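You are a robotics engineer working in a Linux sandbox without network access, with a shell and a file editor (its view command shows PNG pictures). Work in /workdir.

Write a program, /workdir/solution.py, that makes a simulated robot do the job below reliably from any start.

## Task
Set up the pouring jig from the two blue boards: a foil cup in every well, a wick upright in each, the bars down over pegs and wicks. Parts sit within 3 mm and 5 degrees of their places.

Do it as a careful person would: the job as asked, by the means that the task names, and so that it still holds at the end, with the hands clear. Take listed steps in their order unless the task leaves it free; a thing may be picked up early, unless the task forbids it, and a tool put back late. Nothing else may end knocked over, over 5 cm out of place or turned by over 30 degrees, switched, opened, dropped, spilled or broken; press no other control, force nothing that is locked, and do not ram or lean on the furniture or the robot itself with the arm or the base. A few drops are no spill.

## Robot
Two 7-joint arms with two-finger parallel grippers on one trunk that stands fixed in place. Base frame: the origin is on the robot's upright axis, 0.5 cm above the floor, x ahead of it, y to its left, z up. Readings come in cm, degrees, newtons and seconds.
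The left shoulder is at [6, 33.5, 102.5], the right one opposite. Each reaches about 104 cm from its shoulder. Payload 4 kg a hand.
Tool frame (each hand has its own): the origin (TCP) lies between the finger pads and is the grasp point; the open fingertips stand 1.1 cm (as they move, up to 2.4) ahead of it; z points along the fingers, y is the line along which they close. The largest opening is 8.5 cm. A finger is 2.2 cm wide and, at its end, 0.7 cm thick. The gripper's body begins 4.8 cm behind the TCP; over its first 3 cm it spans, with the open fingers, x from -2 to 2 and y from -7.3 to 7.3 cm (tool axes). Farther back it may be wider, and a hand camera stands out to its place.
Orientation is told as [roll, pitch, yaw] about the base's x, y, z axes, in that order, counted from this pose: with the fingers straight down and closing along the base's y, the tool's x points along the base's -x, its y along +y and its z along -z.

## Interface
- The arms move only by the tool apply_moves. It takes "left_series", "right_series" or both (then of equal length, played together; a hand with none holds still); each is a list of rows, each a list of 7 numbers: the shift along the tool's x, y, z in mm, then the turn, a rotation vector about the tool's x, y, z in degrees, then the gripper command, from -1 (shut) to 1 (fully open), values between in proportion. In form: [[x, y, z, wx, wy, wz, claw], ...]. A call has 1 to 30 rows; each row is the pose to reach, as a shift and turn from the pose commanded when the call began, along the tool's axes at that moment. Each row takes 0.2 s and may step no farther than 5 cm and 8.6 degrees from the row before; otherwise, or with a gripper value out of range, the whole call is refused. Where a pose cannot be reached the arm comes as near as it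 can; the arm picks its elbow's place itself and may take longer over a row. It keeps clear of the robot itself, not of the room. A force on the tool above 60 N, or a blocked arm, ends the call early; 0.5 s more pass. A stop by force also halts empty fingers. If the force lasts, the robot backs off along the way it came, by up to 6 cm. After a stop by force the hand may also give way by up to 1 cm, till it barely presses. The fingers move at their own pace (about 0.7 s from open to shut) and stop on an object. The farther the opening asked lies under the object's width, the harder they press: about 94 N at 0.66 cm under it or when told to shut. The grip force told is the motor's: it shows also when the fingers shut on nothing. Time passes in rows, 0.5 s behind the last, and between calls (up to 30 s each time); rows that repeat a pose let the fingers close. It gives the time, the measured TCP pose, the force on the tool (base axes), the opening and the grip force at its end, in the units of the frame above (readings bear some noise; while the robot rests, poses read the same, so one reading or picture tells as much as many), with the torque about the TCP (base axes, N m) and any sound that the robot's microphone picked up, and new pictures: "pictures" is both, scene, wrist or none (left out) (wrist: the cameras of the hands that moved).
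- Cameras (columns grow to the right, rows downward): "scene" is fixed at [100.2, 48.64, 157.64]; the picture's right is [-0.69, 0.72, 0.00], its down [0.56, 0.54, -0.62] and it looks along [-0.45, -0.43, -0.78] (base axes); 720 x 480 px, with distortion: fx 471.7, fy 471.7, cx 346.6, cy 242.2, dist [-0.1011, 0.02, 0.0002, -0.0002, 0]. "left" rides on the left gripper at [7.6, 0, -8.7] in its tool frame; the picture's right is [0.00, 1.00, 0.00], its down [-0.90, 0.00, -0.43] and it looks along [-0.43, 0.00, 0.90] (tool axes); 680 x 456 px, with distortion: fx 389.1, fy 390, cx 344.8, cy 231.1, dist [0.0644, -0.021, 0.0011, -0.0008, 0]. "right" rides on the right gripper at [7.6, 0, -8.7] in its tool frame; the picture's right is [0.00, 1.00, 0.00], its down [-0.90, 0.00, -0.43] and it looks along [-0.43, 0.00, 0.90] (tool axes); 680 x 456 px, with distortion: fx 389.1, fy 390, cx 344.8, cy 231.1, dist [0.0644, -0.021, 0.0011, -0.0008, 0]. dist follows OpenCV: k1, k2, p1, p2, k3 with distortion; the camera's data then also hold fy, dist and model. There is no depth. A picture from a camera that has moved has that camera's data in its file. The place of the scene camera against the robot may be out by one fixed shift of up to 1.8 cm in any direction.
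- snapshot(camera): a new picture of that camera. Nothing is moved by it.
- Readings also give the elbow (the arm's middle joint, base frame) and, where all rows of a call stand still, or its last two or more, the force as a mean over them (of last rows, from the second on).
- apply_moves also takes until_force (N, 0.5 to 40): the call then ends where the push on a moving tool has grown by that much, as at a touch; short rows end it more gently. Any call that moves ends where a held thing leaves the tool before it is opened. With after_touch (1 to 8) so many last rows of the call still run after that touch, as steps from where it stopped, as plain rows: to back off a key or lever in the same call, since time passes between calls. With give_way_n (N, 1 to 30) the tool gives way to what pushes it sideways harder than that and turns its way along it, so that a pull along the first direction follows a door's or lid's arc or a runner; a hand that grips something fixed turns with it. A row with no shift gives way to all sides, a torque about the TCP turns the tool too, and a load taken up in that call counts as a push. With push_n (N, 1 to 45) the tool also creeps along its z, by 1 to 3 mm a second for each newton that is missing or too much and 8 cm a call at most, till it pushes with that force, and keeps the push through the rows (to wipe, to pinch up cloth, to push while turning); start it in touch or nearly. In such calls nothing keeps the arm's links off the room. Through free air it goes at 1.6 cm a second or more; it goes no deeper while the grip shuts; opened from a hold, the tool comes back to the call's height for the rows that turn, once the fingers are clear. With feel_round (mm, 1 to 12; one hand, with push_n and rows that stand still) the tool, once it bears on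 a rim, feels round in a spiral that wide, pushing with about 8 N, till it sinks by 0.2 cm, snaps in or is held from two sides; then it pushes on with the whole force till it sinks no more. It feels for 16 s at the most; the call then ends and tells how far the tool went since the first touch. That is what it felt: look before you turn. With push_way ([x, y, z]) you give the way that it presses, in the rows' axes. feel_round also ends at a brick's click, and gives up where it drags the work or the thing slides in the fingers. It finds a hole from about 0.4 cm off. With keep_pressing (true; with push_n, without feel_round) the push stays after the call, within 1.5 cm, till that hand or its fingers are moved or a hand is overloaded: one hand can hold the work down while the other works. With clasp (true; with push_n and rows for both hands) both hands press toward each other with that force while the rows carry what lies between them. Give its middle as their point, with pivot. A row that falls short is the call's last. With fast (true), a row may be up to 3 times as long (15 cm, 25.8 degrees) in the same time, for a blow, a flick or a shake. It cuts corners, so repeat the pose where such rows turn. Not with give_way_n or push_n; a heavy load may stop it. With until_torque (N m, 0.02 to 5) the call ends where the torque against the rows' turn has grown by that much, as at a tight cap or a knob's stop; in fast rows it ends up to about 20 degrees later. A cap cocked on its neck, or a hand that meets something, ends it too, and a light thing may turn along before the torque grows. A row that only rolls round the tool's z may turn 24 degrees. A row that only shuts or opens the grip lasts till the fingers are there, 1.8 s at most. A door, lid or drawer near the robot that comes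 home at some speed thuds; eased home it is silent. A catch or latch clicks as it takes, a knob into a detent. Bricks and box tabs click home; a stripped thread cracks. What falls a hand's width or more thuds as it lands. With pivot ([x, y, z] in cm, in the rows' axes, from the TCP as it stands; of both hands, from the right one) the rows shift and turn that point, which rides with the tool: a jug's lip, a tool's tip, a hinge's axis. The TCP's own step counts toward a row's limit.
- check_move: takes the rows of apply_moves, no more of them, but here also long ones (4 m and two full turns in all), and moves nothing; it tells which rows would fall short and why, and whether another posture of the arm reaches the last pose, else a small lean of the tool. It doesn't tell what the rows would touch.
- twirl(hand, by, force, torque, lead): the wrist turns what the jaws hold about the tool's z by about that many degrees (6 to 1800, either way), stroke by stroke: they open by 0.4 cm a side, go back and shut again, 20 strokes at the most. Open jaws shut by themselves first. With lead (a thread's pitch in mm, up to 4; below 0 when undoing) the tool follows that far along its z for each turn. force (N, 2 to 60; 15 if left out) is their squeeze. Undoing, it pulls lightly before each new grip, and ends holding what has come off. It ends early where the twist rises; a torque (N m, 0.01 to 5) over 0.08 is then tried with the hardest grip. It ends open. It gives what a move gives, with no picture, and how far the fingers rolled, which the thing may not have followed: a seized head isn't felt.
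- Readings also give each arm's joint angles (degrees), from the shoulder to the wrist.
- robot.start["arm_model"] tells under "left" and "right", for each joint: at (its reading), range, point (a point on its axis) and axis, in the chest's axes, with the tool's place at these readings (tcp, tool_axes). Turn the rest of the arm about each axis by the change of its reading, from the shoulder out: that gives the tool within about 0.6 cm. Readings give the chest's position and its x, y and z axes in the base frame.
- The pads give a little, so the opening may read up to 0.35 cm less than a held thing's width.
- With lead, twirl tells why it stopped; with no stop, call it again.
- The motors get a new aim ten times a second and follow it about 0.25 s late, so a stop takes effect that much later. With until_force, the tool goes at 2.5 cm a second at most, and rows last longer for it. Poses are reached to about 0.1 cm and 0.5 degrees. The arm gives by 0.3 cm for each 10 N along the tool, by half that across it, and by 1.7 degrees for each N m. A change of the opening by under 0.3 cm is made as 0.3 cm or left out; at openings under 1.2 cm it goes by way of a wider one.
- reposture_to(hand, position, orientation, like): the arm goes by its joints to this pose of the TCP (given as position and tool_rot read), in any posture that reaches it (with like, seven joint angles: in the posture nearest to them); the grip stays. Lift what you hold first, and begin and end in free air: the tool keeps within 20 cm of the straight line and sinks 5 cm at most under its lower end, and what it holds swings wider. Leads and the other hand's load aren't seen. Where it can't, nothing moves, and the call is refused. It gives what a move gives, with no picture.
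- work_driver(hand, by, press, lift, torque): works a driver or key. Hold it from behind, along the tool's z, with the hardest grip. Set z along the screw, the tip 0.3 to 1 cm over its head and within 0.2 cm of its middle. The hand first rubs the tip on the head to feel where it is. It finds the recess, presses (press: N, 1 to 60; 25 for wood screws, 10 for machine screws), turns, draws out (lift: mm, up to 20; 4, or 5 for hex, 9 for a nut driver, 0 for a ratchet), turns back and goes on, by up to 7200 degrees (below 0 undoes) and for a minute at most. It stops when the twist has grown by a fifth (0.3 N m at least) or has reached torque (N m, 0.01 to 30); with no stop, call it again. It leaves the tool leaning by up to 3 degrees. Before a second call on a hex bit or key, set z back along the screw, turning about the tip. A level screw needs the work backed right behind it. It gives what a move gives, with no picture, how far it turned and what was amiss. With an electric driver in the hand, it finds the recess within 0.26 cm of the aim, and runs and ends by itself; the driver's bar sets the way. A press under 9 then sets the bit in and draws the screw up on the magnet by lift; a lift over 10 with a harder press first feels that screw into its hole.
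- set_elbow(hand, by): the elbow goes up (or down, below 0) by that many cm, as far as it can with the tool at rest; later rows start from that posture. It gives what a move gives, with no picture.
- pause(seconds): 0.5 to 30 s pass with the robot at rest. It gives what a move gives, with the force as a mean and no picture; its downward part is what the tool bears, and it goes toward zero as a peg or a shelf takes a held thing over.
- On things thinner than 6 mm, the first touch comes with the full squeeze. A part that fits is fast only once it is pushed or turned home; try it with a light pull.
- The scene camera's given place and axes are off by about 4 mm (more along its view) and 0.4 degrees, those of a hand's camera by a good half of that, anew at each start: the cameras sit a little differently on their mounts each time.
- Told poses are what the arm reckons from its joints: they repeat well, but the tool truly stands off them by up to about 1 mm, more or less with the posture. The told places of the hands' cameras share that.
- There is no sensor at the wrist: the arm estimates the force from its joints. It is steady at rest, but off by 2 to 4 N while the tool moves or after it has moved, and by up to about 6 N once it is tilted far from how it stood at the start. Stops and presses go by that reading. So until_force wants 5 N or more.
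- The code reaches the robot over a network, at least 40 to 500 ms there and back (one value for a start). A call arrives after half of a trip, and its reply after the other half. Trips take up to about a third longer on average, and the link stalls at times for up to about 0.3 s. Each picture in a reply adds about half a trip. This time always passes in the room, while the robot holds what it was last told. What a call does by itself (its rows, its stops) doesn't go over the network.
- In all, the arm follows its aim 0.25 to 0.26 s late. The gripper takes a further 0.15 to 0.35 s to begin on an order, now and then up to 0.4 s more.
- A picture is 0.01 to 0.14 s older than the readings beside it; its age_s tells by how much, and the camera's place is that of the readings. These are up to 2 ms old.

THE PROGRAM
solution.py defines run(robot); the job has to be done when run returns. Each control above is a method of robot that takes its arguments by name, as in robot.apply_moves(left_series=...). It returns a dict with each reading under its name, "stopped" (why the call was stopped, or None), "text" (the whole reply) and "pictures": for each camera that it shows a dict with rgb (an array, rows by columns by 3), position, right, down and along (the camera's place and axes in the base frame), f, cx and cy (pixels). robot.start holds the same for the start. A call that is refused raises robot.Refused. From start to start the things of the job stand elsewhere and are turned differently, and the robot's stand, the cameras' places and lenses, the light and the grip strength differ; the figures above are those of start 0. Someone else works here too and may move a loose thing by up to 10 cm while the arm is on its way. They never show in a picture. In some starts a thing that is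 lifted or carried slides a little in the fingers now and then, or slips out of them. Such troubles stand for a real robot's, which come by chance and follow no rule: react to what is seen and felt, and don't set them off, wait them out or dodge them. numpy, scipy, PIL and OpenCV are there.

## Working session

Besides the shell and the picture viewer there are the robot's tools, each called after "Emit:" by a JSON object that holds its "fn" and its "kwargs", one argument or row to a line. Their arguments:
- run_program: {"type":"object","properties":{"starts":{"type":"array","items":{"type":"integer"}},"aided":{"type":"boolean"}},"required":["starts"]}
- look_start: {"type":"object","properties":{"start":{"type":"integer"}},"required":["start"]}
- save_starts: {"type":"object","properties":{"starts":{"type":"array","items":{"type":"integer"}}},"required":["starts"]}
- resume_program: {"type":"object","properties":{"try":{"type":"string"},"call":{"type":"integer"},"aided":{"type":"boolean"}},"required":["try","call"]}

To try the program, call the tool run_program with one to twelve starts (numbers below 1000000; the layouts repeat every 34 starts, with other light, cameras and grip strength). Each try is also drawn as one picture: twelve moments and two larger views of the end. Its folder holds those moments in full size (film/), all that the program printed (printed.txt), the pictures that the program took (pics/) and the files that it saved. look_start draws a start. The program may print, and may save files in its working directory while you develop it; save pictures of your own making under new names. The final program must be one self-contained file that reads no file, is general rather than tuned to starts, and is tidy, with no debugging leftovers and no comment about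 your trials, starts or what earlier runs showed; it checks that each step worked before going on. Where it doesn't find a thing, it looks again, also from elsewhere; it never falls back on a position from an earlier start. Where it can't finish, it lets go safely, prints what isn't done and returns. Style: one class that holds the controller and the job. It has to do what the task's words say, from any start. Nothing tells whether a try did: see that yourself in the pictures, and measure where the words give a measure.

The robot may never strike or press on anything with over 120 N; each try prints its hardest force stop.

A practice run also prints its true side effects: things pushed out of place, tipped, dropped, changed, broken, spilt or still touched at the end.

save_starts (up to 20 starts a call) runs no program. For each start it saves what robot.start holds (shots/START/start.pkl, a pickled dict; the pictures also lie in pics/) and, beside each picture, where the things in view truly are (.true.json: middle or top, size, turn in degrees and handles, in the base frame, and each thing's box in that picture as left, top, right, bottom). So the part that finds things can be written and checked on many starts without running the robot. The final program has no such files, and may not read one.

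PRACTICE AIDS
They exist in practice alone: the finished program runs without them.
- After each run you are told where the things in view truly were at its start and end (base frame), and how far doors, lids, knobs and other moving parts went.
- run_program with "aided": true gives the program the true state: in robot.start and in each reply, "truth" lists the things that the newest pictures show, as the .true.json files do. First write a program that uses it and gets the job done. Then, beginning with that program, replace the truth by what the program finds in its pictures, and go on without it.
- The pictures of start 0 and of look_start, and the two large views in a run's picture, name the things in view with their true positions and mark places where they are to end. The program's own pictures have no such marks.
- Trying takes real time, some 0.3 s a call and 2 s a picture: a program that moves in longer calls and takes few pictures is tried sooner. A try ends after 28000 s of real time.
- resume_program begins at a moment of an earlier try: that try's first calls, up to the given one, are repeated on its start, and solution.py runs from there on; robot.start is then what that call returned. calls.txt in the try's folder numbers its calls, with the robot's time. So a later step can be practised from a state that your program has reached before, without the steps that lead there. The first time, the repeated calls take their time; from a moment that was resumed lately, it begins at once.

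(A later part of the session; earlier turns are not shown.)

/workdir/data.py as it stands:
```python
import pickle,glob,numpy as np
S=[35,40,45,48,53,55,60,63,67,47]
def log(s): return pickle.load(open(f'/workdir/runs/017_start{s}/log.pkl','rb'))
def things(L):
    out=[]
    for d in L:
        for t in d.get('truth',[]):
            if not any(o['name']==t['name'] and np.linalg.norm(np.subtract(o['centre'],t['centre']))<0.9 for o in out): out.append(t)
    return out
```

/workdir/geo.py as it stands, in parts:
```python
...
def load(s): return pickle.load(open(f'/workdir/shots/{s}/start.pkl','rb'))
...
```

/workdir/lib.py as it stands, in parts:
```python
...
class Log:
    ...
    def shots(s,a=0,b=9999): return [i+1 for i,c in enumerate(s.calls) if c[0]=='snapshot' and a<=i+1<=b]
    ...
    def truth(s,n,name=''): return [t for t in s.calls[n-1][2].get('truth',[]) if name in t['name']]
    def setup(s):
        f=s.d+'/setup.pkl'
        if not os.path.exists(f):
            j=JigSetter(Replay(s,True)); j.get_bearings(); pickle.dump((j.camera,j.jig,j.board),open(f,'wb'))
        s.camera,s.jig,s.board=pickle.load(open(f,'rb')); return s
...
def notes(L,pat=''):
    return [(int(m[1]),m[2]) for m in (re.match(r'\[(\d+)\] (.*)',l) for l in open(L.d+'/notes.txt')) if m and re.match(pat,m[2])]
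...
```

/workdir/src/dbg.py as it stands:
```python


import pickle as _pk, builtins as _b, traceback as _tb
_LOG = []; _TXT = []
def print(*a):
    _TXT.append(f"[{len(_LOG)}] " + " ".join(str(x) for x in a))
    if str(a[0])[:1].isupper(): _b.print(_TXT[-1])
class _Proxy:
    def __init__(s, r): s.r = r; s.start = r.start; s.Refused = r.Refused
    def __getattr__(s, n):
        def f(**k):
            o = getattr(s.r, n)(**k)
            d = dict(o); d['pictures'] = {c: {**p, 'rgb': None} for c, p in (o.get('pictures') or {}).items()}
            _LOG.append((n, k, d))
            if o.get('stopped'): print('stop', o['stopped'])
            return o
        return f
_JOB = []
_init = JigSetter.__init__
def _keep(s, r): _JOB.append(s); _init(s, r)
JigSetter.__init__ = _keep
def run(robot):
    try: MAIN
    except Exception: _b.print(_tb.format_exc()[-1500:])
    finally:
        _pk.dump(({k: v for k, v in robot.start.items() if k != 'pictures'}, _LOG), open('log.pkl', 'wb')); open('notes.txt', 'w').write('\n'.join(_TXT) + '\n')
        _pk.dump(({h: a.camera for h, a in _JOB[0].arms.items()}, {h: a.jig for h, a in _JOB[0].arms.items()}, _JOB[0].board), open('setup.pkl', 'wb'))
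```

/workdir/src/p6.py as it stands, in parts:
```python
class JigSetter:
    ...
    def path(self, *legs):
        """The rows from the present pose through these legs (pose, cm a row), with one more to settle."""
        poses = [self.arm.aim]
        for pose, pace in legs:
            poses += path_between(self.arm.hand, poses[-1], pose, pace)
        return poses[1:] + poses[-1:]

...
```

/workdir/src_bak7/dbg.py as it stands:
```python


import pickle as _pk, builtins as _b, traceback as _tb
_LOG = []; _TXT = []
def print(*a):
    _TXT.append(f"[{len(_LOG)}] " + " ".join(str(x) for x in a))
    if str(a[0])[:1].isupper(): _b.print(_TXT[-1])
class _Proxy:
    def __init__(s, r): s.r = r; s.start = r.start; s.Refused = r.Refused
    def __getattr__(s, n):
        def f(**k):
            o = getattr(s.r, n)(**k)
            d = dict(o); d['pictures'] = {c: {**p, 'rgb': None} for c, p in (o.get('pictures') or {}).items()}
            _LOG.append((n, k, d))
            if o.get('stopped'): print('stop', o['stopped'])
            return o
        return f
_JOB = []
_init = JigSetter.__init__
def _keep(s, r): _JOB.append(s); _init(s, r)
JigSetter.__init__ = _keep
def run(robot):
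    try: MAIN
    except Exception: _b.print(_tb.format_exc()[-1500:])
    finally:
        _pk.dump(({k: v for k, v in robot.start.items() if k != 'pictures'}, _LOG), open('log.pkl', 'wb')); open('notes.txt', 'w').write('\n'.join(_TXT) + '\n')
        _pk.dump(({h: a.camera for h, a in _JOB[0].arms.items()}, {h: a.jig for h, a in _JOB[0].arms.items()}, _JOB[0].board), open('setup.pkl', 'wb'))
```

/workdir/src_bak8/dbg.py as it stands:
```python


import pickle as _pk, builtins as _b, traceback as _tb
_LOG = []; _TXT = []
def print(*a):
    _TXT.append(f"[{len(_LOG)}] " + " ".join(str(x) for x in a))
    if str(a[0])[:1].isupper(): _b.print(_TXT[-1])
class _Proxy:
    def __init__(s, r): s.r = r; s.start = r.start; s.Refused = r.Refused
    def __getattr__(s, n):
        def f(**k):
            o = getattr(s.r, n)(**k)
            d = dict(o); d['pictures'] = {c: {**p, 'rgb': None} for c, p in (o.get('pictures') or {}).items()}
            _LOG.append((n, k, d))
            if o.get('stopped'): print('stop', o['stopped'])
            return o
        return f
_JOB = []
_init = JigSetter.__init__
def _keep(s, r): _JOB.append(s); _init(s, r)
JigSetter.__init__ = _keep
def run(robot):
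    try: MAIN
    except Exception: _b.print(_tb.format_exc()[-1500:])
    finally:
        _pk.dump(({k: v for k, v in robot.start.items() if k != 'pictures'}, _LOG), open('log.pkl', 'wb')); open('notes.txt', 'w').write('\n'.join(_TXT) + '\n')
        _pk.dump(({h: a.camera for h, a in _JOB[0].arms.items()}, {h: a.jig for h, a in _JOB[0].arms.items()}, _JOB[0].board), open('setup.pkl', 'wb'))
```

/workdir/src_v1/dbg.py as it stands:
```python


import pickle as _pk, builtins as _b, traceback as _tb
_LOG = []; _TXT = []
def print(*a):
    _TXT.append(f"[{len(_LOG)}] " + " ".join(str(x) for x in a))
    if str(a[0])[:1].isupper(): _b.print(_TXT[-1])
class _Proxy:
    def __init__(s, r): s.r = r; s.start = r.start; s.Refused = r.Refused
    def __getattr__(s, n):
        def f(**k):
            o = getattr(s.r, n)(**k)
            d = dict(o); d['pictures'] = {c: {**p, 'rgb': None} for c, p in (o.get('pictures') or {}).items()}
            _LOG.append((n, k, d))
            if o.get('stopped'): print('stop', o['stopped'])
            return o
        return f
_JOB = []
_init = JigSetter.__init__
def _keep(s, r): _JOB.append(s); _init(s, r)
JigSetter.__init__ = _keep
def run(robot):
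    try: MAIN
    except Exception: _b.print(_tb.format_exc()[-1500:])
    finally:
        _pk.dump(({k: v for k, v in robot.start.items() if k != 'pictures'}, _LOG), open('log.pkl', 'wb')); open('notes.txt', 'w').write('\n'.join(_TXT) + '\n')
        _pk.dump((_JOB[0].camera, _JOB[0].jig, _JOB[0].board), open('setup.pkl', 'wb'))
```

View /workdir/runs/049_start282/film.png

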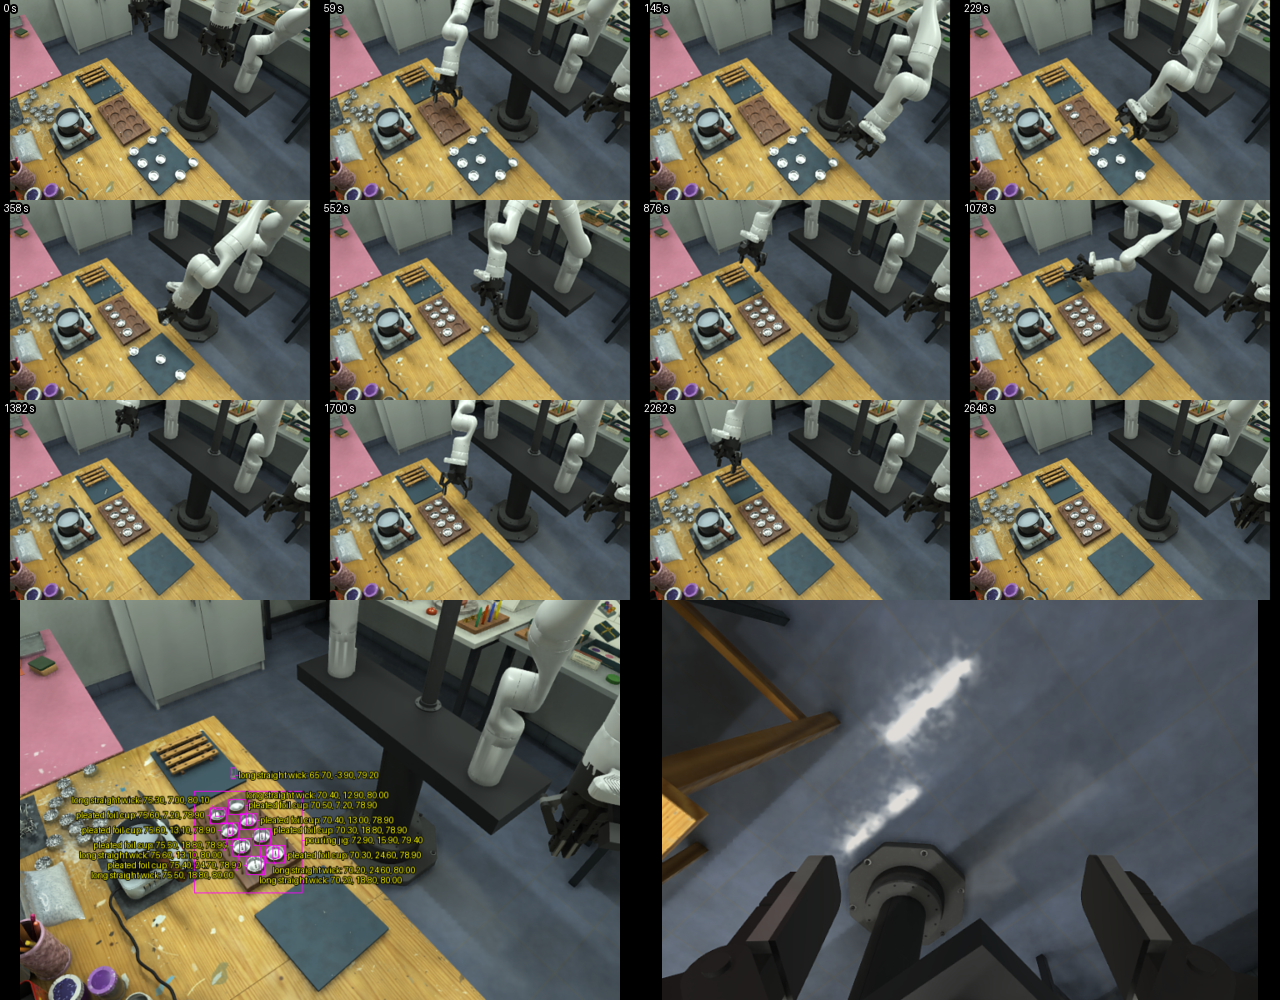

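```bash
cd /workdir && head -5 runs/049_start282/calls.txt && grep -n -i -E "stop|left the|touch" runs/049_start282/calls.txt | cut -c1-200 | head -40; cat build.py; cat src/p3.py
```

```text
1 0.2 s snapshot
2 0.8 s snapshot
3 3.5 s apply_moves
4 4.8 s apply_moves
5 6.0 s apply_moves
import glob,sys,os
s=''.join(open(f).read() for f in sorted(glob.glob('/workdir/src/p[0-9].py')))
mode=sys.argv[1] if len(sys.argv)>1 else 'dbg'
if mode=='final': s=''.join(l for l in s.splitlines(True) if '# DEBUG' not in l)
else:
    if mode!='dbg': s+=open(f'/workdir/src/{mode}.py').read()
    s+=open('/workdir/src/dbg.py').read().replace('MAIN','JigSetter(_Proxy(robot)).run()' if mode=='dbg' else 'experiment(_Proxy(robot))')
open('/workdir/solution.py','w').write(s); compile(s,'solution.py','exec'); print(len(s.splitlines()),'lines')


# ---------------------------------------------------------------- finding wicks

def wick_on(foot, axis, score):
    return thing_at(foot + axis * WICK_LENGTH / 2, swing(axis), score)


def foot_of(wick):
    return wick.middle - wick.axis * WICK_LENGTH / 2


def agreement(views, images, points):
    """The mean of the views' images at these points; low where under three views see them."""
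    pixels = [project(v, points) for v in views]
    frees = [sample(v.free, p) for v, p in zip(views, pixels)]
    total = sum(sample(i, p) * f for i, p, f in zip(images, pixels, frees))
    return total / np.maximum(sum(frees), min(len(views), 2.5))


def band(image, size):
    """What stands out in an image at about that radius in pixels."""
    return cv2.GaussianBlur(image, (0, 0), 0.5 * size) - cv2.GaussianBlur(image, (0, 0), 1.3 * size)


def stem_marks(view, points, axis, reach, pale):
    """The middle of a thin line across each point: pixels, directions, contrast, and which are in sight.

    With pale, only a line that is paler than both its sides counts.
    """
    pixels, across, cuts = cross_cuts(view, points, axis, reach)
    aside = across[:, None] * (0.17 * scale_at(view, points.mean(0)) + 2)
    image = view.pale[..., None] if pale else view.log
    middle, one, other = (cv2.GaussianBlur(sample(image, cuts + k * aside), (9, 1), 1.5) for k in (0, 1, -1))
    if pale:
        shift, height = crest(np.exp(middle) - (np.exp(one) + np.exp(other)) / 2)
        contrast = middle - np.maximum(one, other)
    else:
        stands_out = np.linalg.norm(middle - (one + other) / 2, axis=2)
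        contrast = stands_out - np.linalg.norm(one - other, axis=2) / 2
        shift, height = crest(stands_out + contrast)
    contrast = contrast[np.arange(len(points)), np.round(shift + (cuts.shape[1] - 1) / 2).astype(int)] * (height > 0)
    side_on = np.linalg.norm(np.cross(unit(points - view.eye), axis), axis=1) > 0.2
    return pixels + across * shift[:, None] / 2, across, contrast, side_on & (sample(view.free, cuts).min(1) > 0.99)


def fit_standing(views, foot, reaches=(0.2, 0.12)):
    """Refines the place of an upright wick by its tab, stem and tip; the score is the part that agrees."""
    spokes = circle(UP, 16)
    tab, stem = TAB_RADIUS * spokes + 0.04 * UP, np.linspace(1.2, 3.1, 10)[:, None] * UP
    shape = np.concatenate([tab, stem, np.tile(UP * (WICK_LENGTH - 0.05), (10, 1))])
    for reach in reaches:
        marks = []
        for view in views:
            rim, rim_across, sharp = find_edges(view, foot + tab, np.cross(UP, spokes), reach)
            line, line_across, contrast, side_on = stem_marks(view, foot + stem, UP, reach, False)
            dot, bright = find_spot(view, view.pale, foot + shape[-1], 0.13, reach)
            marks.append((np.concatenate([rim, line, np.tile(dot, (10, 1))]),
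                          np.concatenate([rim_across, line_across, np.tile(np.eye(2), (5, 1))]),
                          np.r_[sharp, contrast > 0.05, [bright > 0.02] * 10],
                          np.r_[[True] * 16, side_on, [True] * 10] & in_sight(view, foot + shape)))

        def misses(x):
            return np.concatenate([((project(v, foot + [*x, 0] + shape) - pixels) * across).sum(1)[good & seen]
                                   * 16 / max(scale_at(v, foot), 16)
                                   for v, (pixels, across, good, seen) in zip(views, marks)])
        foot = foot + [*robust_fit(misses, np.zeros(2), 0.6, 1.0), 0]
    return wick_on(foot, UP, (np.abs(misses(np.zeros(2))) < 1.2).sum() / max(sum(m[3].sum() for m in marks), 30))


def fit_tip(views, wick):
    """Refines an upright wick of which only the end shows; the score is the part of it that agrees."""
    tip = wick.middle + UP * (WICK_LENGTH / 2 - 0.05)
    spots = [find_spot(view, view.pale, tip, 0.13, 0.35) for view in views]

    def misses(x):
        return np.concatenate([project(view, tip + [*x, 0]) - pixel for view, (pixel, _) in zip(views, spots)])
    shift = robust_fit(misses, np.zeros(2), 1.0, 0.5)
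    agree = (np.linalg.norm(misses(shift).reshape(-1, 2), axis=1) < 3) & [bright > 0.03 for _, bright in spots]
    return thing_at(wick.middle + [*shift, 0], wick.axes, agree.sum() / max(sum(in_sight(v, tip) for v in views), 2))


def search_standing(views, level, middle, half):
    """The wicks that stand on a surface at that level: a round tab, and a bright tip right over it."""
    step = 0.1
    grid = level_grid([*middle[:2], level], half, step)
    dots = [cv2.dilate(np.clip(band(v.pale, 0.1 * scale_at(v, grid.mean((0, 1))) + 1) / 0.14, 0, 1), np.ones((2, 2)))
            for v in views]
    tips = agreement(views, dots, grid + UP * (WICK_LENGTH - 0.05))
    seen = np.maximum(sum(sample(v.free, project(v, grid)) for v in views), min(len(views), 2.5))
    tabs = sum(ring_scores(v, grid, step, TAB_RADIUS, 0.03) for v in views) / seen
    return [fit_standing(views, spot) for spot in peaks(tips * np.maximum(tabs, 0), grid, 0.15, 1.0, 14)]


def search_cup_floor(views, seat):
    """What looks most like a wick that stands anywhere in the cup round that seat."""
    step, foot = 0.05, foot_of(seat)
    grid = level_grid(foot, (2.0, 2.0), step)
    tabs = sum(ring_scores(v, grid, step, TAB_RADIUS, 0.03) for v in views)
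    tabs *= np.linalg.norm(grid - foot, axis=2) < 1.25
    return max((fit_standing(views, spot) for spot in [foot] + peaks(tabs, grid, 0.0, 0.25, 3)), key=lambda w: w.score)


def tab_score(views, foot, axis):
    """How much two spots beside the stem's end differ from what is round them."""
    changes = []
    for view in views:
        aside = unit(np.cross(foot - view.eye, axis) + 1e-9)
        ahead = np.cross(aside, unit(foot - view.eye))
        points = foot + np.array([[side * a * aside + b * ahead for side in (-1, 1)]
                                  for a, b in ((0.42, 0), (0.95, 0), (0.42, 0.85), (0.42, -0.85))])
        if in_sight(view, points).all():
            colours = sample(view.log, project(view, points))
            changes.append(np.minimum(np.linalg.norm(colours[1:] - colours[0], axis=2).min(0) / 0.3, 1).mean())
    return np.mean(changes) if changes else 0.0


def fit_lying(views, middle, axis, table=0.0):
    """Refines the line of a stem that lies or leans, then finds its ends and which of them has the tab."""
    along = np.linspace(-1.2, 1.2, 13)[:, None]
    for reach in (0.25, 0.12):
        ways = circle(axis, 4)[:2]
        marks = [stem_marks(v, middle + along * axis, axis, reach, True) for v in views]

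        def misses(x):
            points = middle + x[:2] @ ways + along * (axis + x[2:] @ ways)
            return np.concatenate([((project(v, points) - pixels) * across).sum(1)[seen & (contrast > 0.15)]
                                   for v, (pixels, across, contrast, seen) in zip(views, marks)])
        state = robust_fit(misses, np.zeros(4), 0.6, 3.0)
        middle, axis = middle + state[:2] @ ways, unit(axis + state[2:] @ ways)
    along = np.arange(-4.0, 4.01, 0.05)
    marks = [stem_marks(v, middle + along[:, None] * axis, axis, 0.0, True) for v in views]
    full = [max(np.median(m[2][np.abs(along) < 1.2]), 0.3) for m in marks]
    profile = (sum(np.clip(contrast / f, 0, 1) * seen for f, (_, _, contrast, seen) in zip(full, marks))
               / np.maximum(sum(m[3] for m in marks), min(len(views), 2)))
    best = wick_on(middle, axis, 0.0)
    for way, tip in product((1, -1), np.arange(0.825, 2.6, 0.05)):
        back = tip - way * along
        stem, beyond = (back > 0) & (back < 2.6), (back < -0.2) & (back > -0.9) | (back > WICK_LENGTH + 0.5)
        step = profile[(back > 0) & (back < 0.4)].mean() - profile[(back < 0) & (back > -0.4)].mean()
        foot = middle + way * axis * (tip - WICK_LENGTH)
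        if step > 0.3 and foot[2] - TAB_RADIUS * np.hypot(*axis[:2]) > table - 0.3:
            score = (profile[stem].mean() - profile[beyond].mean() + step + tab_score(views, foot, axis)) / 3
            score += 0.1 * (abs(tilt_of(way * axis) - LYING_TILT) < 5)
            if score > best.score:
                best = wick_on(foot, way * axis, score)
    return best


def search_lying(views, table, middle, half):
    """The wicks that lie or lean: pale lines of a wick's length on which the views agree."""
    lines, spots = [], []
    for view in views:
        size = 2 * int(0.22 * scale_at(view, np.array([*middle[:2], table])) + 1.5) + 1
        thin = cv2.morphologyEx(view.pale, cv2.MORPH_TOPHAT, cv2.getStructuringElement(cv2.MORPH_ELLIPSE, (size, size)))
        lines.append(cv2.dilate(np.clip(thin / 0.3 - 0.4, 0, 1), np.ones((3, 3))))
    for height in (0.4, 1.2, 2.3, 3.0):
        grid = level_grid([*middle[:2], table + height], half, 0.14)
        agree = cv2.GaussianBlur(agreement(views, lines, grid), (0, 0), 0.8)
        top = (agree > 0.45) & (agree >= cv2.dilate(agree, np.ones((11, 11))))
        spots += zip(agree[top], grid[top])
    axes = np.concatenate([leaning([82], 72), leaning(np.arange(30, 91, 7.5), 48)])
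    offsets, guesses = axes[:, None] * np.arange(-2.4, 2.5, 0.4)[:, None], []
    for _, spot in sorted(spots, key=lambda s: -s[0])[:500]:
        agree = cv2.blur(agreement(views, lines, spot + offsets) * (spot[2] + offsets[..., 2] > table), (7, 1))[:, 3:-3]
        which, where = np.unravel_index(agree.argmax(), agree.shape)
        guesses.append(Record(score=agree.max(), middle=spot + offsets[which, where + 3], axis=axes[which]))
    return [fit_lying(views, guess.middle, guess.axis, table) for guess in best_apart(guesses, 0.55, 0.5)[:80]]


def search_toppled(views, cup):
    """What looks most like a wick that has toppled in that cup, with its tab on the floor and its stem on the rim."""
    azimuth, skew, tilt = np.radians(np.mgrid[0:360:3, -45:46:5, 50:76:2].reshape(3, -1))
    axes = np.stack([np.sin(tilt) * np.cos(azimuth + skew), np.sin(tilt) * np.sin(azimuth + skew), np.cos(tilt)], 1)
    rests = np.stack([CUP_RADIUS * np.cos(azimuth), CUP_RADIUS * np.sin(azimuth), 0.14 / np.sin(tilt)], 1)
    drop = rests[:, 2] + WELL_FLOOR + CUP_HEIGHT - CUP_FLOOR - TAB_RADIUS * np.sin(tilt)
    feet = rests - axes * (drop / axes[:, 2])[:, None]
    mouth, inside = cup.middle + UP * CUP_HEIGHT / 2, np.hypot(feet[:, 0], feet[:, 1]) < CUP_RADIUS - 0.3
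    feet, axes = mouth + feet[inside, None], axes[inside]
    stem, spokes = feet + axes[:, None] * np.r_[0.6:3.5:0.2, 3.7, 3.9][:, None], circle(axes, 16)
    weights = np.repeat([1, 3, -2], [13, 2, 2]) / 15    # along the stem, at its tip and past it
    views = [view for view in views if in_sight(view, mouth + CUP_RADIUS * circle(UP, 8)).all()][:5]
    scores = np.zeros(len(axes))
    for view in views:
        def off_rim(points):
            rays = (points - view.eye) * (mouth[2] - view.eye[2]) / (points[..., 2:] - view.eye[2])
            return np.linalg.norm(view.eye + rays - mouth, axis=2) - CUP_RADIUS
        aside = 0.22 * unit(np.cross(axes[:, None], feet - view.eye))
        one, line, other = (sample(view.pale, project(view, stem + k * aside)) for k in (-1, 0, 1))
        tab, floor = (sample(view.pale, project(view, feet + radius * spokes)) for radius in (0.55, 0.95))
        contrast = (line - np.maximum(one, other)) / np.where(off_rim(stem) > 0, 0.3, 0.12)
        scores += (np.clip(contrast, -0.3, 1) * (np.abs(off_rim(stem)) > 0.15)) @ weights
        scores += (np.minimum(np.abs(tab - floor) / 0.3, 0.5) * (off_rim(feet + spokes) < -0.1)).mean(1)
    return wick_on(feet[scores.argmax(), 0], axes[scores.argmax()], scores.max() / max(len(views), 3))


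def best_apart(things, least, apart):
    """The things that score that much, best first, without those that are near a better one."""
    kept = []
    for thing in sorted(things, key=lambda t: -t.score):
        if thing.score > least and all(distance(thing, other) > apart for other in kept):
            kept.append(thing)
    return kept


def fit_wick(views, wick):
    return fit_standing(views, foot_of(wick)) if tilt_of(wick.axis) < 5 else fit_lying(views, wick.middle, wick.axis)


def at_rest(wick, table):
    """The wick as it must be if it lies flat on the table, a board or the jig; otherwise as it was seen."""
    for height in table + LYING_HEIGHT + np.array([0.0, BOARD_TOP, JIG_TOP]):
        if abs(wick.middle[2] - height) < 0.25 and abs(tilt_of(wick.axis) - LYING_TILT) < 8:
            axis = turn(UP, heading(wick.axis)) @ turn([0, 1, 0], LYING_TILT) @ UP
            return thing_at(np.array([*wick.middle[:2], height]), swing(axis), wick.score)
    return wick


def search_wicks(views, table, middle, half):
    """All that looks like a wick that stands or lies in that area."""
    wicks = [w for level in (0.0, BOARD_TOP, CUP_FLOOR, JIG_TOP)
             for w in search_standing(views, table + level, middle, half)]
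    return wicks + [at_rest(w, table) for w in search_lying(views, table, middle, half) if -0.45 < w.axis[2] < 0.96]
```

```bash
cd /workdir && cat > t65.py <<'E'
# crops round a point in the pictures of a run without a log
import cv2,glob,os,sys,json,numpy as np
d=sorted(glob.glob(f'/workdir/runs/*{sys.argv[1]}'))[-1]; P=np.array(eval(sys.argv[2]),float); a,b,k=map(int,sys.argv[3:6]); r=float(sys.argv[6]) if len(sys.argv)>6 else 6
I=[]
for f in sorted(glob.glob(d+'/pics/*.png'),key=lambda f:int(os.path.basename(f).split('_')[0])):
    n=int(os.path.basename(f).split('_')[0])
    if not a<=n<=b: continue
    c=json.load(open(f[:-4]+'.json')); q=np.array([c['right'],c['down'],c['along']])@(P-c['position'])
    if not 5<q[2]<32: continue
    p=q[:2]/q[2]*c['f']+[c['cx'],c['cy']]
    if not (100<p[0]<580 and 60<p[1]<300): continue
    s=230/(2*r*c['f']/q[2]); im=cv2.warpAffine(cv2.imread(f),np.array([[s,0,115-s*p[0]],[0,s,115-s*p[1]]]),(230,230),flags=cv2.INTER_CUBIC)
    cv2.putText(im,str(n),(4,16),0,.55,(0,0,255),2); I.append(im)
print(len(I)); I=I[::k][:35]; I+=[I[0]*0]*(-len(I)%7)
cv2.imwrite('v.png',np.vstack([np.hstack(I[i:i+7]) for i in range(0,len(I),7)]))
E
python3 t65.py 049_start282 "[73,7.2,80]" 300 1300 3; ls runs/049_start282/pics | sort -n | tail -2; tail -3 runs/049_start282/calls.txt
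```

```text
121
1246_left.json
1246_left.png
1185 2641.0 s apply_moves
1186 2642.3 s apply_moves
1187 2646.2 s apply_moves
```

View /workdir/v.png

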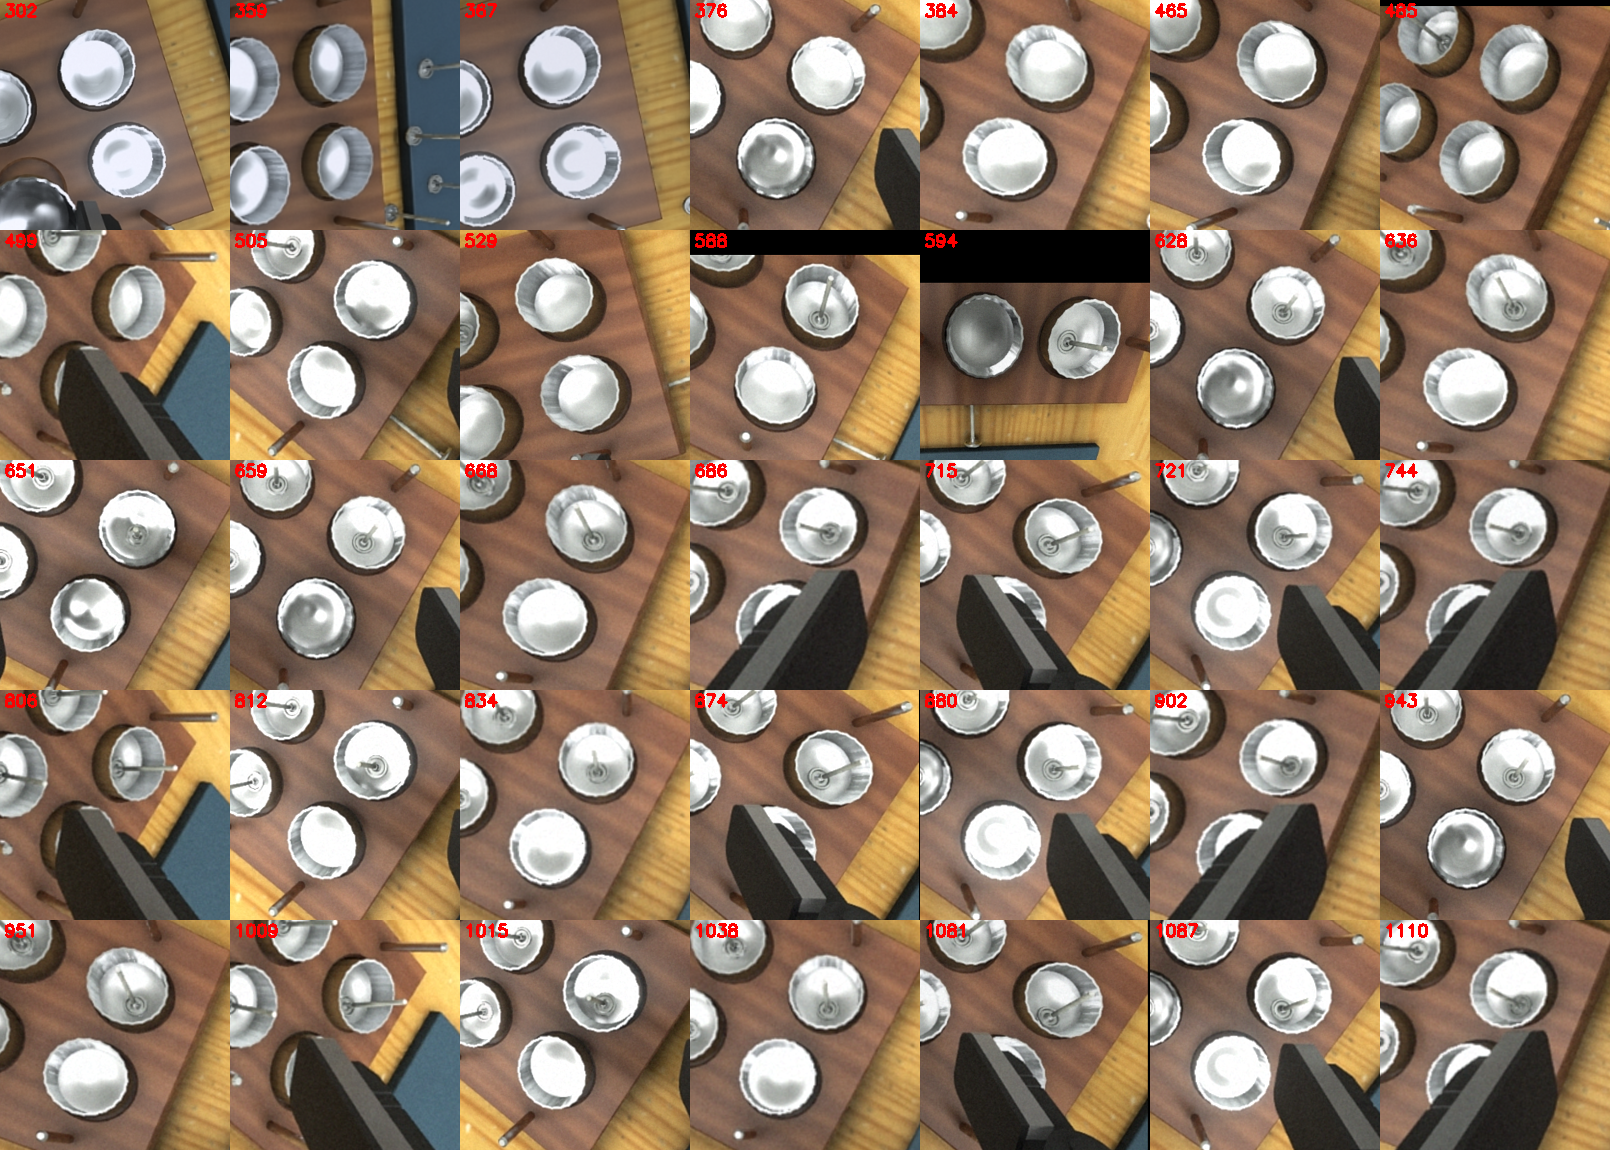

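```bash
cd /workdir && cat > t66.py <<'E'
import glob,os,sys
d=sorted(glob.glob(f'/workdir/runs/*{sys.argv[1]}'))[-1]
S=[l.split() for l in open(d+'/calls.txt') if 'snapshot' in l]
F=sorted(int(os.path.basename(f).split('_')[0]) for f in glob.glob(d+'/pics/*.png'))
print([(f,int(s[0])) for s,f in zip(S[::-1],F[::-1]) if int(sys.argv[2])<=f<=int(sys.argv[3])][::-1])
E
python3 t66.py 049_start282 560 810; python3 build.py; python3 t65.py 049_start282 "[66,-3,79]" 540 960 2 7
```

```text
[(564, 512), (566, 514), (568, 516), (570, 518), (572, 520), (578, 526), (586, 533), (588, 535), (590, 537), (592, 539), (594, 541), (608, 554), (610, 556), (612, 558), (614, 560), (624, 570), (626, 572), (628, 574), (630, 576), (632, 578), (634, 580), (636, 582), (638, 584), (640, 586), (642, 588), (645, 590), (647, 592), (649, 594), (651, 596), (655, 600), (657, 602), (659, 604), (661, 606), (663, 608), (665, 610), (668, 612), (670, 614), (672, 616), (674, 618), (676, 620), (678, 622), (680, 624), (682, 626), (684, 628), (686, 630), (688, 632), (690, 634), (692, 636), (694, 638), (697, 640), (699, 642), (701, 644), (703, 646), (713, 656), (715, 658), (717, 660), (719, 662), (721, 664), (723, 666), (725, 668), (727, 670), (729, 672), (731, 674), (733, 676), (736, 678), (738, 680), (740, 682), (742, 684), (744, 686), (746, 688), (748, 690), (750, 692), (752, 694), (754, 696), (756, 698), (758, 700), (760, 702), (774, 715), (776, 717), (778, 719), (780, 721), (786, 727), (806, 746), (808, 748), (810, 750)]
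1734 lines
53
```

View /workdir/v.png

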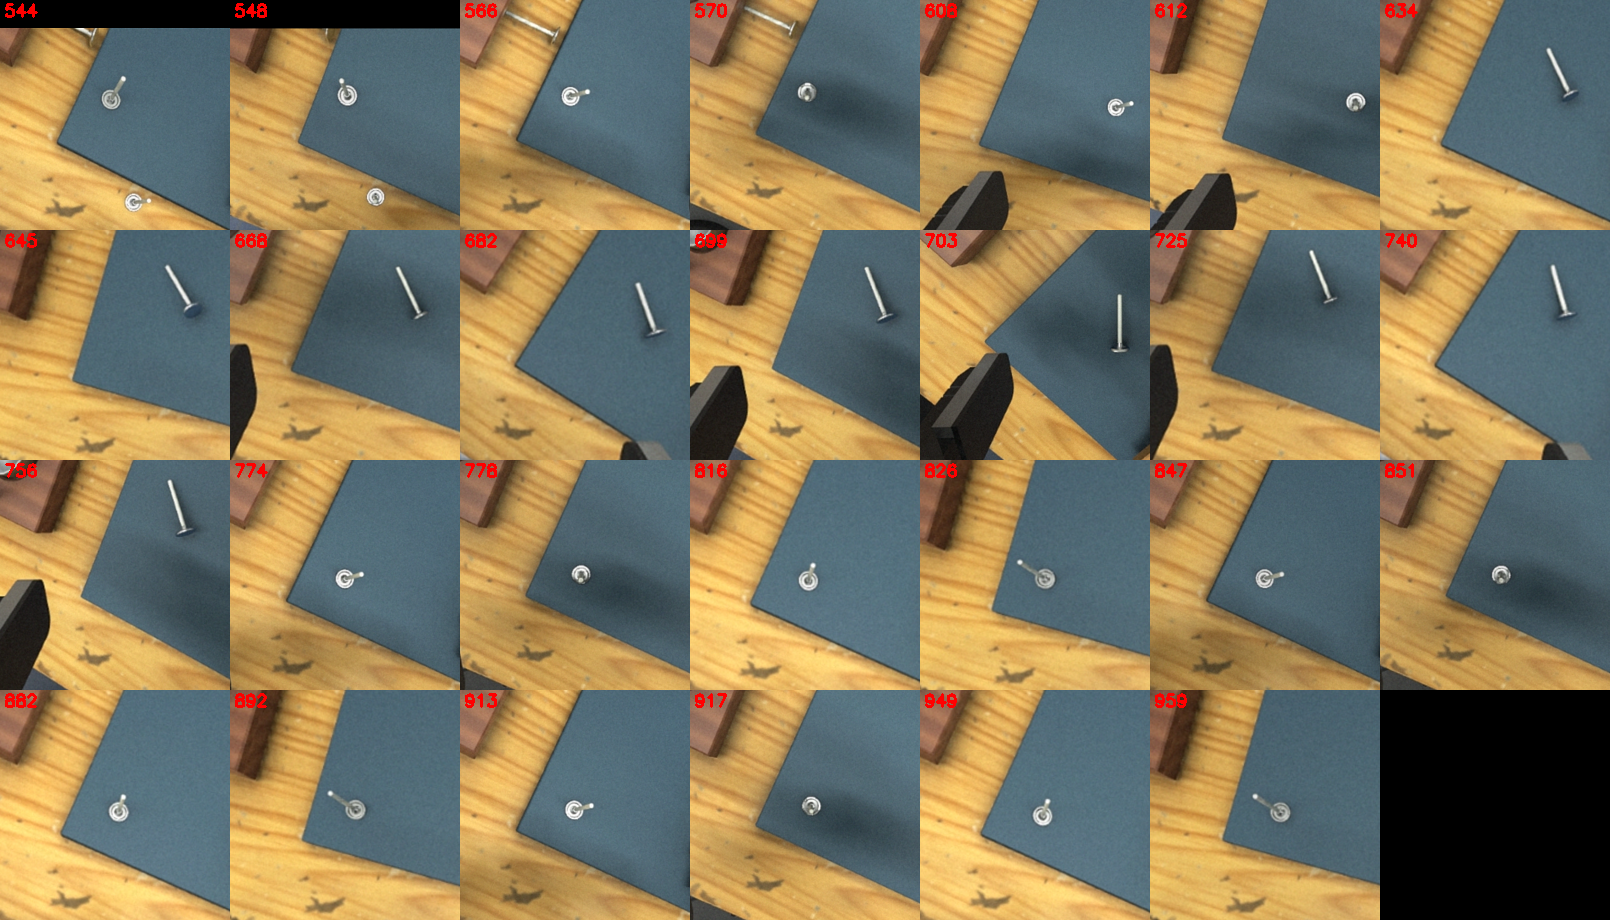

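Emit:
{"fn": "resume_program", "kwargs": {
  "try": "049_start282",
  "call": 656,
  "aided": true
}}

```text
start 282: the program ran to its end; ended at 3183 s after 827 calls; force stops 0; side effects: none; picture: runs/050_start282/film.png
truly, at the start (base frame, cm): pouring jig middle [72.9, 15.9, 79.4], turned -89.0 degrees; pleated foil cup middle [61.3, 51.6, 78.3], turned -128.0 degrees; pleated foil cup middle [68.8, 33.7, 78.3], turned -116.0 degrees; pleated foil cup middle [61.3, 32.4, 78.0], turned 19.0 degrees; pleated foil cup middle [68.8, 52.5, 78.3], turned 72.0 degrees; pleated foil cup middle [71.1, 43.0, 78.3], turned 7.0 degrees; pleated foil cup middle [77.9, 33.8, 78.3], turned 130.0 degrees; pleated foil cup middle [77.3, 47.0, 78.3], turned 53.0 degrees; pleated foil cup middle [77.9, 40.2, 78.3], turned 76.0 degrees; long straight wick middle [67.3, -2.6, 79.2], turned 36.0 degrees; long straight wick middle [70.2, -10.6, 79.2], turned -34.0 degrees; long straight wick middle [62.1, -7.0, 78.4], turned 108.0 degrees; long straight wick middle [70.6, -1.0, 79.2], turned -168.0 degrees; long straight wick middle [61.9, -11.8, 78.4], turned 14.0 degrees; long straight wick middle [65.8, 0.3, 78.4], turned -57.0 degrees; long straight wick middle [74.7, -2.2, 79.2], turned -158.0 degrees
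truly, at the end (base frame, cm): pouring jig middle [72.9, 15.9, 79.4], turned -89.0 degrees; pleated foil cup middle [75.6, 7.1, 78.9], turned 164.0 degrees; pleated foil cup middle [75.5, 18.8, 78.9], turned -124.0 degrees; pleated foil cup middle [70.3, 24.6, 78.9], turned -25.0 degrees; pleated foil cup middle [70.3, 18.8, 78.9], turned 33.0 degrees; pleated foil cup middle [70.5, 7.2, 78.9], turned -11.0 degrees; pleated foil cup middle [70.4, 13.0, 78.9], turned 112.0 degrees; pleated foil cup middle [75.6, 13.1, 78.9], turned 15.0 degrees; pleated foil cup middle [75.4, 24.7, 78.9], turned 49.0 degrees; long straight wick middle [70.4, 12.9, 80.0], turned 39.0 degrees; long straight wick middle [70.2, 24.6, 80.0], turned 40.0 degrees; long straight wick middle [75.8, 7.2, 80.0], turned -49.0 degrees; long straight wick middle [70.5, 7.2, 80.0], turned 53.0 degrees; long straight wick middle [75.5, 18.8, 80.0], turned 75.0 degrees; long straight wick middle [70.2, 18.8, 80.0], turned -25.0 degrees; long straight wick middle [75.6, 13.1, 80.0], turned -138.0 degrees
[82] Looking again: a wick is not where it was seen.
[137] Looking again: the wick is not in the fingers.
[234] Looking again: a wick caught on something on its way down.
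[271] Looking again: a wick is not where it was seen.
[334] Looking again: a wick caught on something on its way down.
[400] Looking again: a wick caught on something on its way down.
[466] Looking again: a wick caught on something on its way down.
[532] Looking again: a wick caught on something on its way down.
[767] Looking again: the bar is not in the fingers.
```

```bash
cd /workdir && python3 - <<'E'
from lib import *
L=Log('050_start282').setup()
for n,t in notes(L):
    if 40<n<640 and not t.startswith(('sits cup','sits bar','held','stop')) and not re.match(r'sits wick [2-7]',t): print(n,t[:230])
E
```

```text
52 sits wick 0 5 [0.01 0.07 0.  ] 0.0 0.76
52 sits wick 1 5 [0.   0.11 0.  ] 0.0 0.71
64 sits wick 0 5 [0.02 0.08 0.  ] 0.0 0.72
64 sits wick 1 5 [0.01 0.09 0.  ] 0.0 0.75
76 survey wick [([75.4, 7.1, 80.0], 0, 1.0), ([71.4, -4.7, 77.9], 98, 0.95), ([85.4, 7.5, 78.6], 31, 0.65), ([87.5, -3.9, 78.2], 38, 0.63), ([83.0, -17.1, 77.1], 98, 0.63)]
82 Looking again: a wick is not where it was seen.
94 sits wick 0 5 [0.02 0.08 0.  ] 0.0 0.74
94 sits wick 1 5 [0.  0.1 0. ] 0.0 0.71
106 survey wick [([71.4, -4.6, 77.9], 98, 0.9)]
124 survey wick [([71.4, -4.7, 77.9], 98, 0.9)]
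130 righting 10.9 1.3 2.1 [(11, 20), (11, -102)]
132 approach wick [71.38 -4.69 77.88] 1.01 [ 0.03 -0.   -0.  ] 1.0 11
137 Looking again: the wick is not in the fingers.
150 sits wick 0 5 [0.02 0.08 0.  ] 0.0 0.76
150 sits wick 1 5 [0.01 0.09 0.  ] 0.0 0.74
162 survey wick [([71.7, -4.1, 77.9], 98, 0.93), ([83.0, -17.1, 77.1], 99, 0.63)]
180 survey wick [([71.7, -4.1, 77.9], 99, 0.93)]
186 righting 11.9 1.3 inf [(12, 0), (11, 102)]
188 approach wick [71.62 -4.12 77.88] 0.99 [-0.04  0.02  0.  ] 1.04 12
196 put wick [-0.    0.07 -0.03] [-1.4, 0.0, -0.8]
204 righting 4.5 1.3 0.0 [(48, 97), (40, 42)]
207 approach wick [65.85 -3.59 77.88] 0.91 [ 0.02 -0.14  0.02] 1.03 48
216 put wick [-0.02  0.04  0.01] [-1.1, -0.7, 1.3]
226 approach wick [77.13 -3.65 79.45] 0.85 [0.03 0.   0.  ] 0.8 20
232 slid [75.64  7.29 85.32] 0.1 1.0
234 put wick [0.08 0.05 3.61] [-1.6, -0.9, 3.1]
234 Looking again: a wick caught on something on its way down.
240 put wick [-0.12 -0.04 -0.13] [-1.3, -0.5, 1.4]
253 sits wick 0 5 [0.02 0.08 0.  ] 0.0 0.72
253 sits wick 1 5 [0.01 0.09 0.  ] 0.0 0.74
265 survey wick [([75.4, 7.1, 80.0], 0, 1.0), ([77.0, -3.6, 79.2], 0, 0.83)]
271 Looking again: a wick is not where it was seen.
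283 sits wick 0 5 [0.03 0.08 0.  ] 0.0 0.74
283 sits wick 1 5 [0.02 0.1  0.  ] 0.0 0.74
287 unwind right [-0.  0. -0.] [29. 24.  5. 75. 10. 54. -3.]
299 survey wick [([77.0, -3.6, 79.2], 0, 0.84)]
317 survey wick [([77.0, -3.6, 79.2], 0, 0.83)]
325 approach wick [76.99 -3.66 79.25] 0.9 [-0.01  0.04  0.  ] 0.8 20
332 slid [75.56  7.14 85.34] 0.1 1.0
334 put wick [0.2  0.1  3.42] [-0.4, -0.8, 2.9]
334 Looking again: a wick caught on something on its way down.
341 put wick [ 0.01 -0.01 -0.01] [-0.6, -0.6, 0.1]
354 sits wick 0 5 [0.02 0.08 0.  ] 0.0 0.76
354 sits wick 1 5 [0.01 0.1  0.  ] 0.0 0.76
366 survey wick [([77.1, -3.6, 79.2], 0, 0.8), ([85.2, 7.7, 78.5], 34, 0.65), ([83.0, -17.2, 77.1], 98, 0.62)]
384 survey wick [([77.1, -3.6, 79.2], 0, 0.83)]
392 approach wick [77.03 -3.64 79.25] 0.87 [ 0.   -0.01  0.  ] 0.77 20
398 slid [75.64  7.29 85.36] 0.0 1.0
400 put wick [0.19 0.01 3.44] [-0.4, 0.3, 1.7]
400 Looking again: a wick caught on something on its way down.
407 put wick [0.02 0.04 0.01] [-1.8, -0.4, -0.3]
420 sits wick 0 5 [0.02 0.07 0.  ] 0.0 0.77
420 sits wick 1 5 [0.01 0.1  0.  ] 0.0 0.71
432 survey wick [([77.3, -3.7, 79.2], 0, 0.83)]
450 survey wick [([77.3, -3.6, 79.2], 0, 0.8)]
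458 approach wick [77.26 -3.67 79.25] 0.85 [0.02 0.   0.  ] 0.53 30
464 slid [75.66  7.23 85.54] 0.1 1.0
466 put wick [0.11 0.14 3.43] [-1.6, -1.0, 3.0]
466 Looking again: a wick caught on something on its way down.
473 put wick [0.04 0.   0.05] [-0.2, -1.9, -0.1]
486 sits wick 0 5 [0.03 0.08 0.  ] 0.0 0.74
486 sits wick 1 5 [0.02 0.1  0.  ] 0.0 0.75
498 survey wick [([77.2, -3.6, 79.2], 0, 0.82), ([83.0, -17.1, 77.1], 99, 0.62)]
516 survey wick [([77.2, -3.6, 79.2], 0, 0.82), ([88.0, -4.6, 77.6], 101, 0.68)]
524 approach wick [77.25 -3.58 79.25] 0.86 [-0.01  0.01  0.  ] 0.73 20
530 slid [75.64  7.23 85.41] 0.2 1.0
532 put wick [0.17 0.07 3.32] [1.0, 0.3, -2.0]
532 Looking again: a wick caught on something on its way down.
537 put wick [-0.12 -0.06 -0.06] [0.2, -0.9, 0.9]
550 sits wick 0 5 [0.02 0.08 0.  ] 0.0 0.72
550 sits wick 1 5 [0.01 0.09 0.  ] 0.0 0.76
562 survey wick [([76.6, 8.0, 79.5], 66, 1.04), ([77.4, -3.5, 79.2], 0, 0.82)]
568 righting 12.0 1.3 inf [(37, 5), (83, -73)]
570 approach wick [76.51  8.16 79.54] 1.08 [-0.01 -0.1  -0.02] 0.79 37
578 put wick [-0.15 -0.03  0.08] [0.9, -3.1, -0.4]
588 approach wick [66.01 -3.44 79.25] 0.93 [-0.01  0.01  0.  ] 0.53 20
594 slid [75.64  7.24 85.24] 0.1 1.0
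597 put wick [-0.11 -0.06 -0.01] [-1.6, 0.4, 0.1]
609 approach wick [77.36 -3.53 79.25] 0.86 [ 0.01 -0.01  0.  ] 0.67 20
615 slid [70.44  7.12 85.43] 0.1 1.0
618 put wick [-0.11 -0.03  0.01] [-2.6, 0.0, -0.7]
632 sits wick 0 5 [0.03 0.07 0.  ] 0.0 0.66
632 sits wick 1 5 [0.01 0.09 0.  ] 0.0 0.74
```

```bash
cd /workdir && python3 - <<'E'
from lib import *
L=Log('050_start282').setup()
for n,t in notes(L,'sits wick [67]'): print(n,t[:230])
print(L.shots(52,125))
for n in L.shots(55,82): print(n,[t['middle'] if 'middle' in t else t for t in L.truth(n,'wick') if abs(t['middle'][1]-7)<1])
E
```

```text
52 sits wick 6 5 [ 0.21 -1.08  0.  ] 0.0 0.28
52 sits wick 7 5 [0.03 0.07 0.  ] 0.0 0.45
64 sits wick 6 5 [-1.23 -0.04  0.  ] 0.0 0.32
64 sits wick 7 5 [-0.26 -0.12  0.  ] 0.0 0.48
94 sits wick 6 5 [-0.92  0.95  0.  ] 0.0 0.24
94 sits wick 7 5 [-0.2 -0.   0. ] 0.0 0.35
150 sits wick 6 5 [0.02 0.1  0.  ] 0.0 0.31
150 sits wick 7 5 [-0.22 -0.17  0.  ] 0.0 0.41
253 sits wick 6 5 [-1.14 -0.09  0.  ] 0.0 0.33
253 sits wick 7 5 [-0.3  -0.17  0.  ] 0.0 0.49
283 sits wick 6 5 [-0.52  1.11  0.  ] 0.0 0.3
283 sits wick 7 5 [-0.28 -0.16  0.  ] 0.0 0.41
354 sits wick 6 5 [-1.12 -0.05  0.  ] 0.0 0.28
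354 sits wick 7 5 [-0.4  -0.18  0.  ] 0.0 0.38
420 sits wick 6 5 [-1.16 -0.01  0.  ] 0.0 0.29
420 sits wick 7 5 [-0.52 -0.22  0.  ] 0.0 0.38
486 sits wick 6 5 [-1.07  0.96  0.  ] 0.0 0.33
486 sits wick 7 5 [-0.14 -0.05  0.  ] 0.0 0.37
550 sits wick 6 5 [0.05 0.12 0.  ] 0.0 0.2
550 sits wick 7 5 [ 0.85 -0.7   0.  ] 0.0 0.22
601 sits wick 7 1 [-0.23 -0.14  0.  ] 0.0 0.79
622 sits wick 6 1 [-0.04 -0.03  0.  ] 0.0 0.57
632 sits wick 6 5 [-0.07  0.03  0.  ] 0.0 0.69
632 sits wick 7 5 [-0.19 -0.12  0.  ] 0.0 0.69
669 sits wick 7 1 [ 0.04 -0.05  0.  ] 0.0 0.69
679 sits wick 6 5 [-0.04  0.06  0.  ] 0.0 0.74
679 sits wick 7 5 [ 0.07 -0.02  0.  ] 0.0 0.68
780 sits wick 6 5 [-0.05  0.07  0.  ] 0.0 0.67
780 sits wick 7 5 [ 0.08 -0.03  0.  ] 0.0 0.65
823 sits wick 6 5 [-0.05  0.07  0.  ] 0.0 1.0
823 sits wick 7 5 [ 0.06 -0.04  0.  ] 0.0 1.0
[52, 56, 58, 60, 62, 64, 66, 68, 70, 72, 74, 76, 78, 80, 82, 86, 88, 90, 92, 94, 96, 98, 100, 102, 104, 106, 108, 110, 112, 114, 116, 118, 120, 122, 124]Traceback (most recent call last):
  File "<stdin>", line 5, in <module>
KeyError: 'middle'
```

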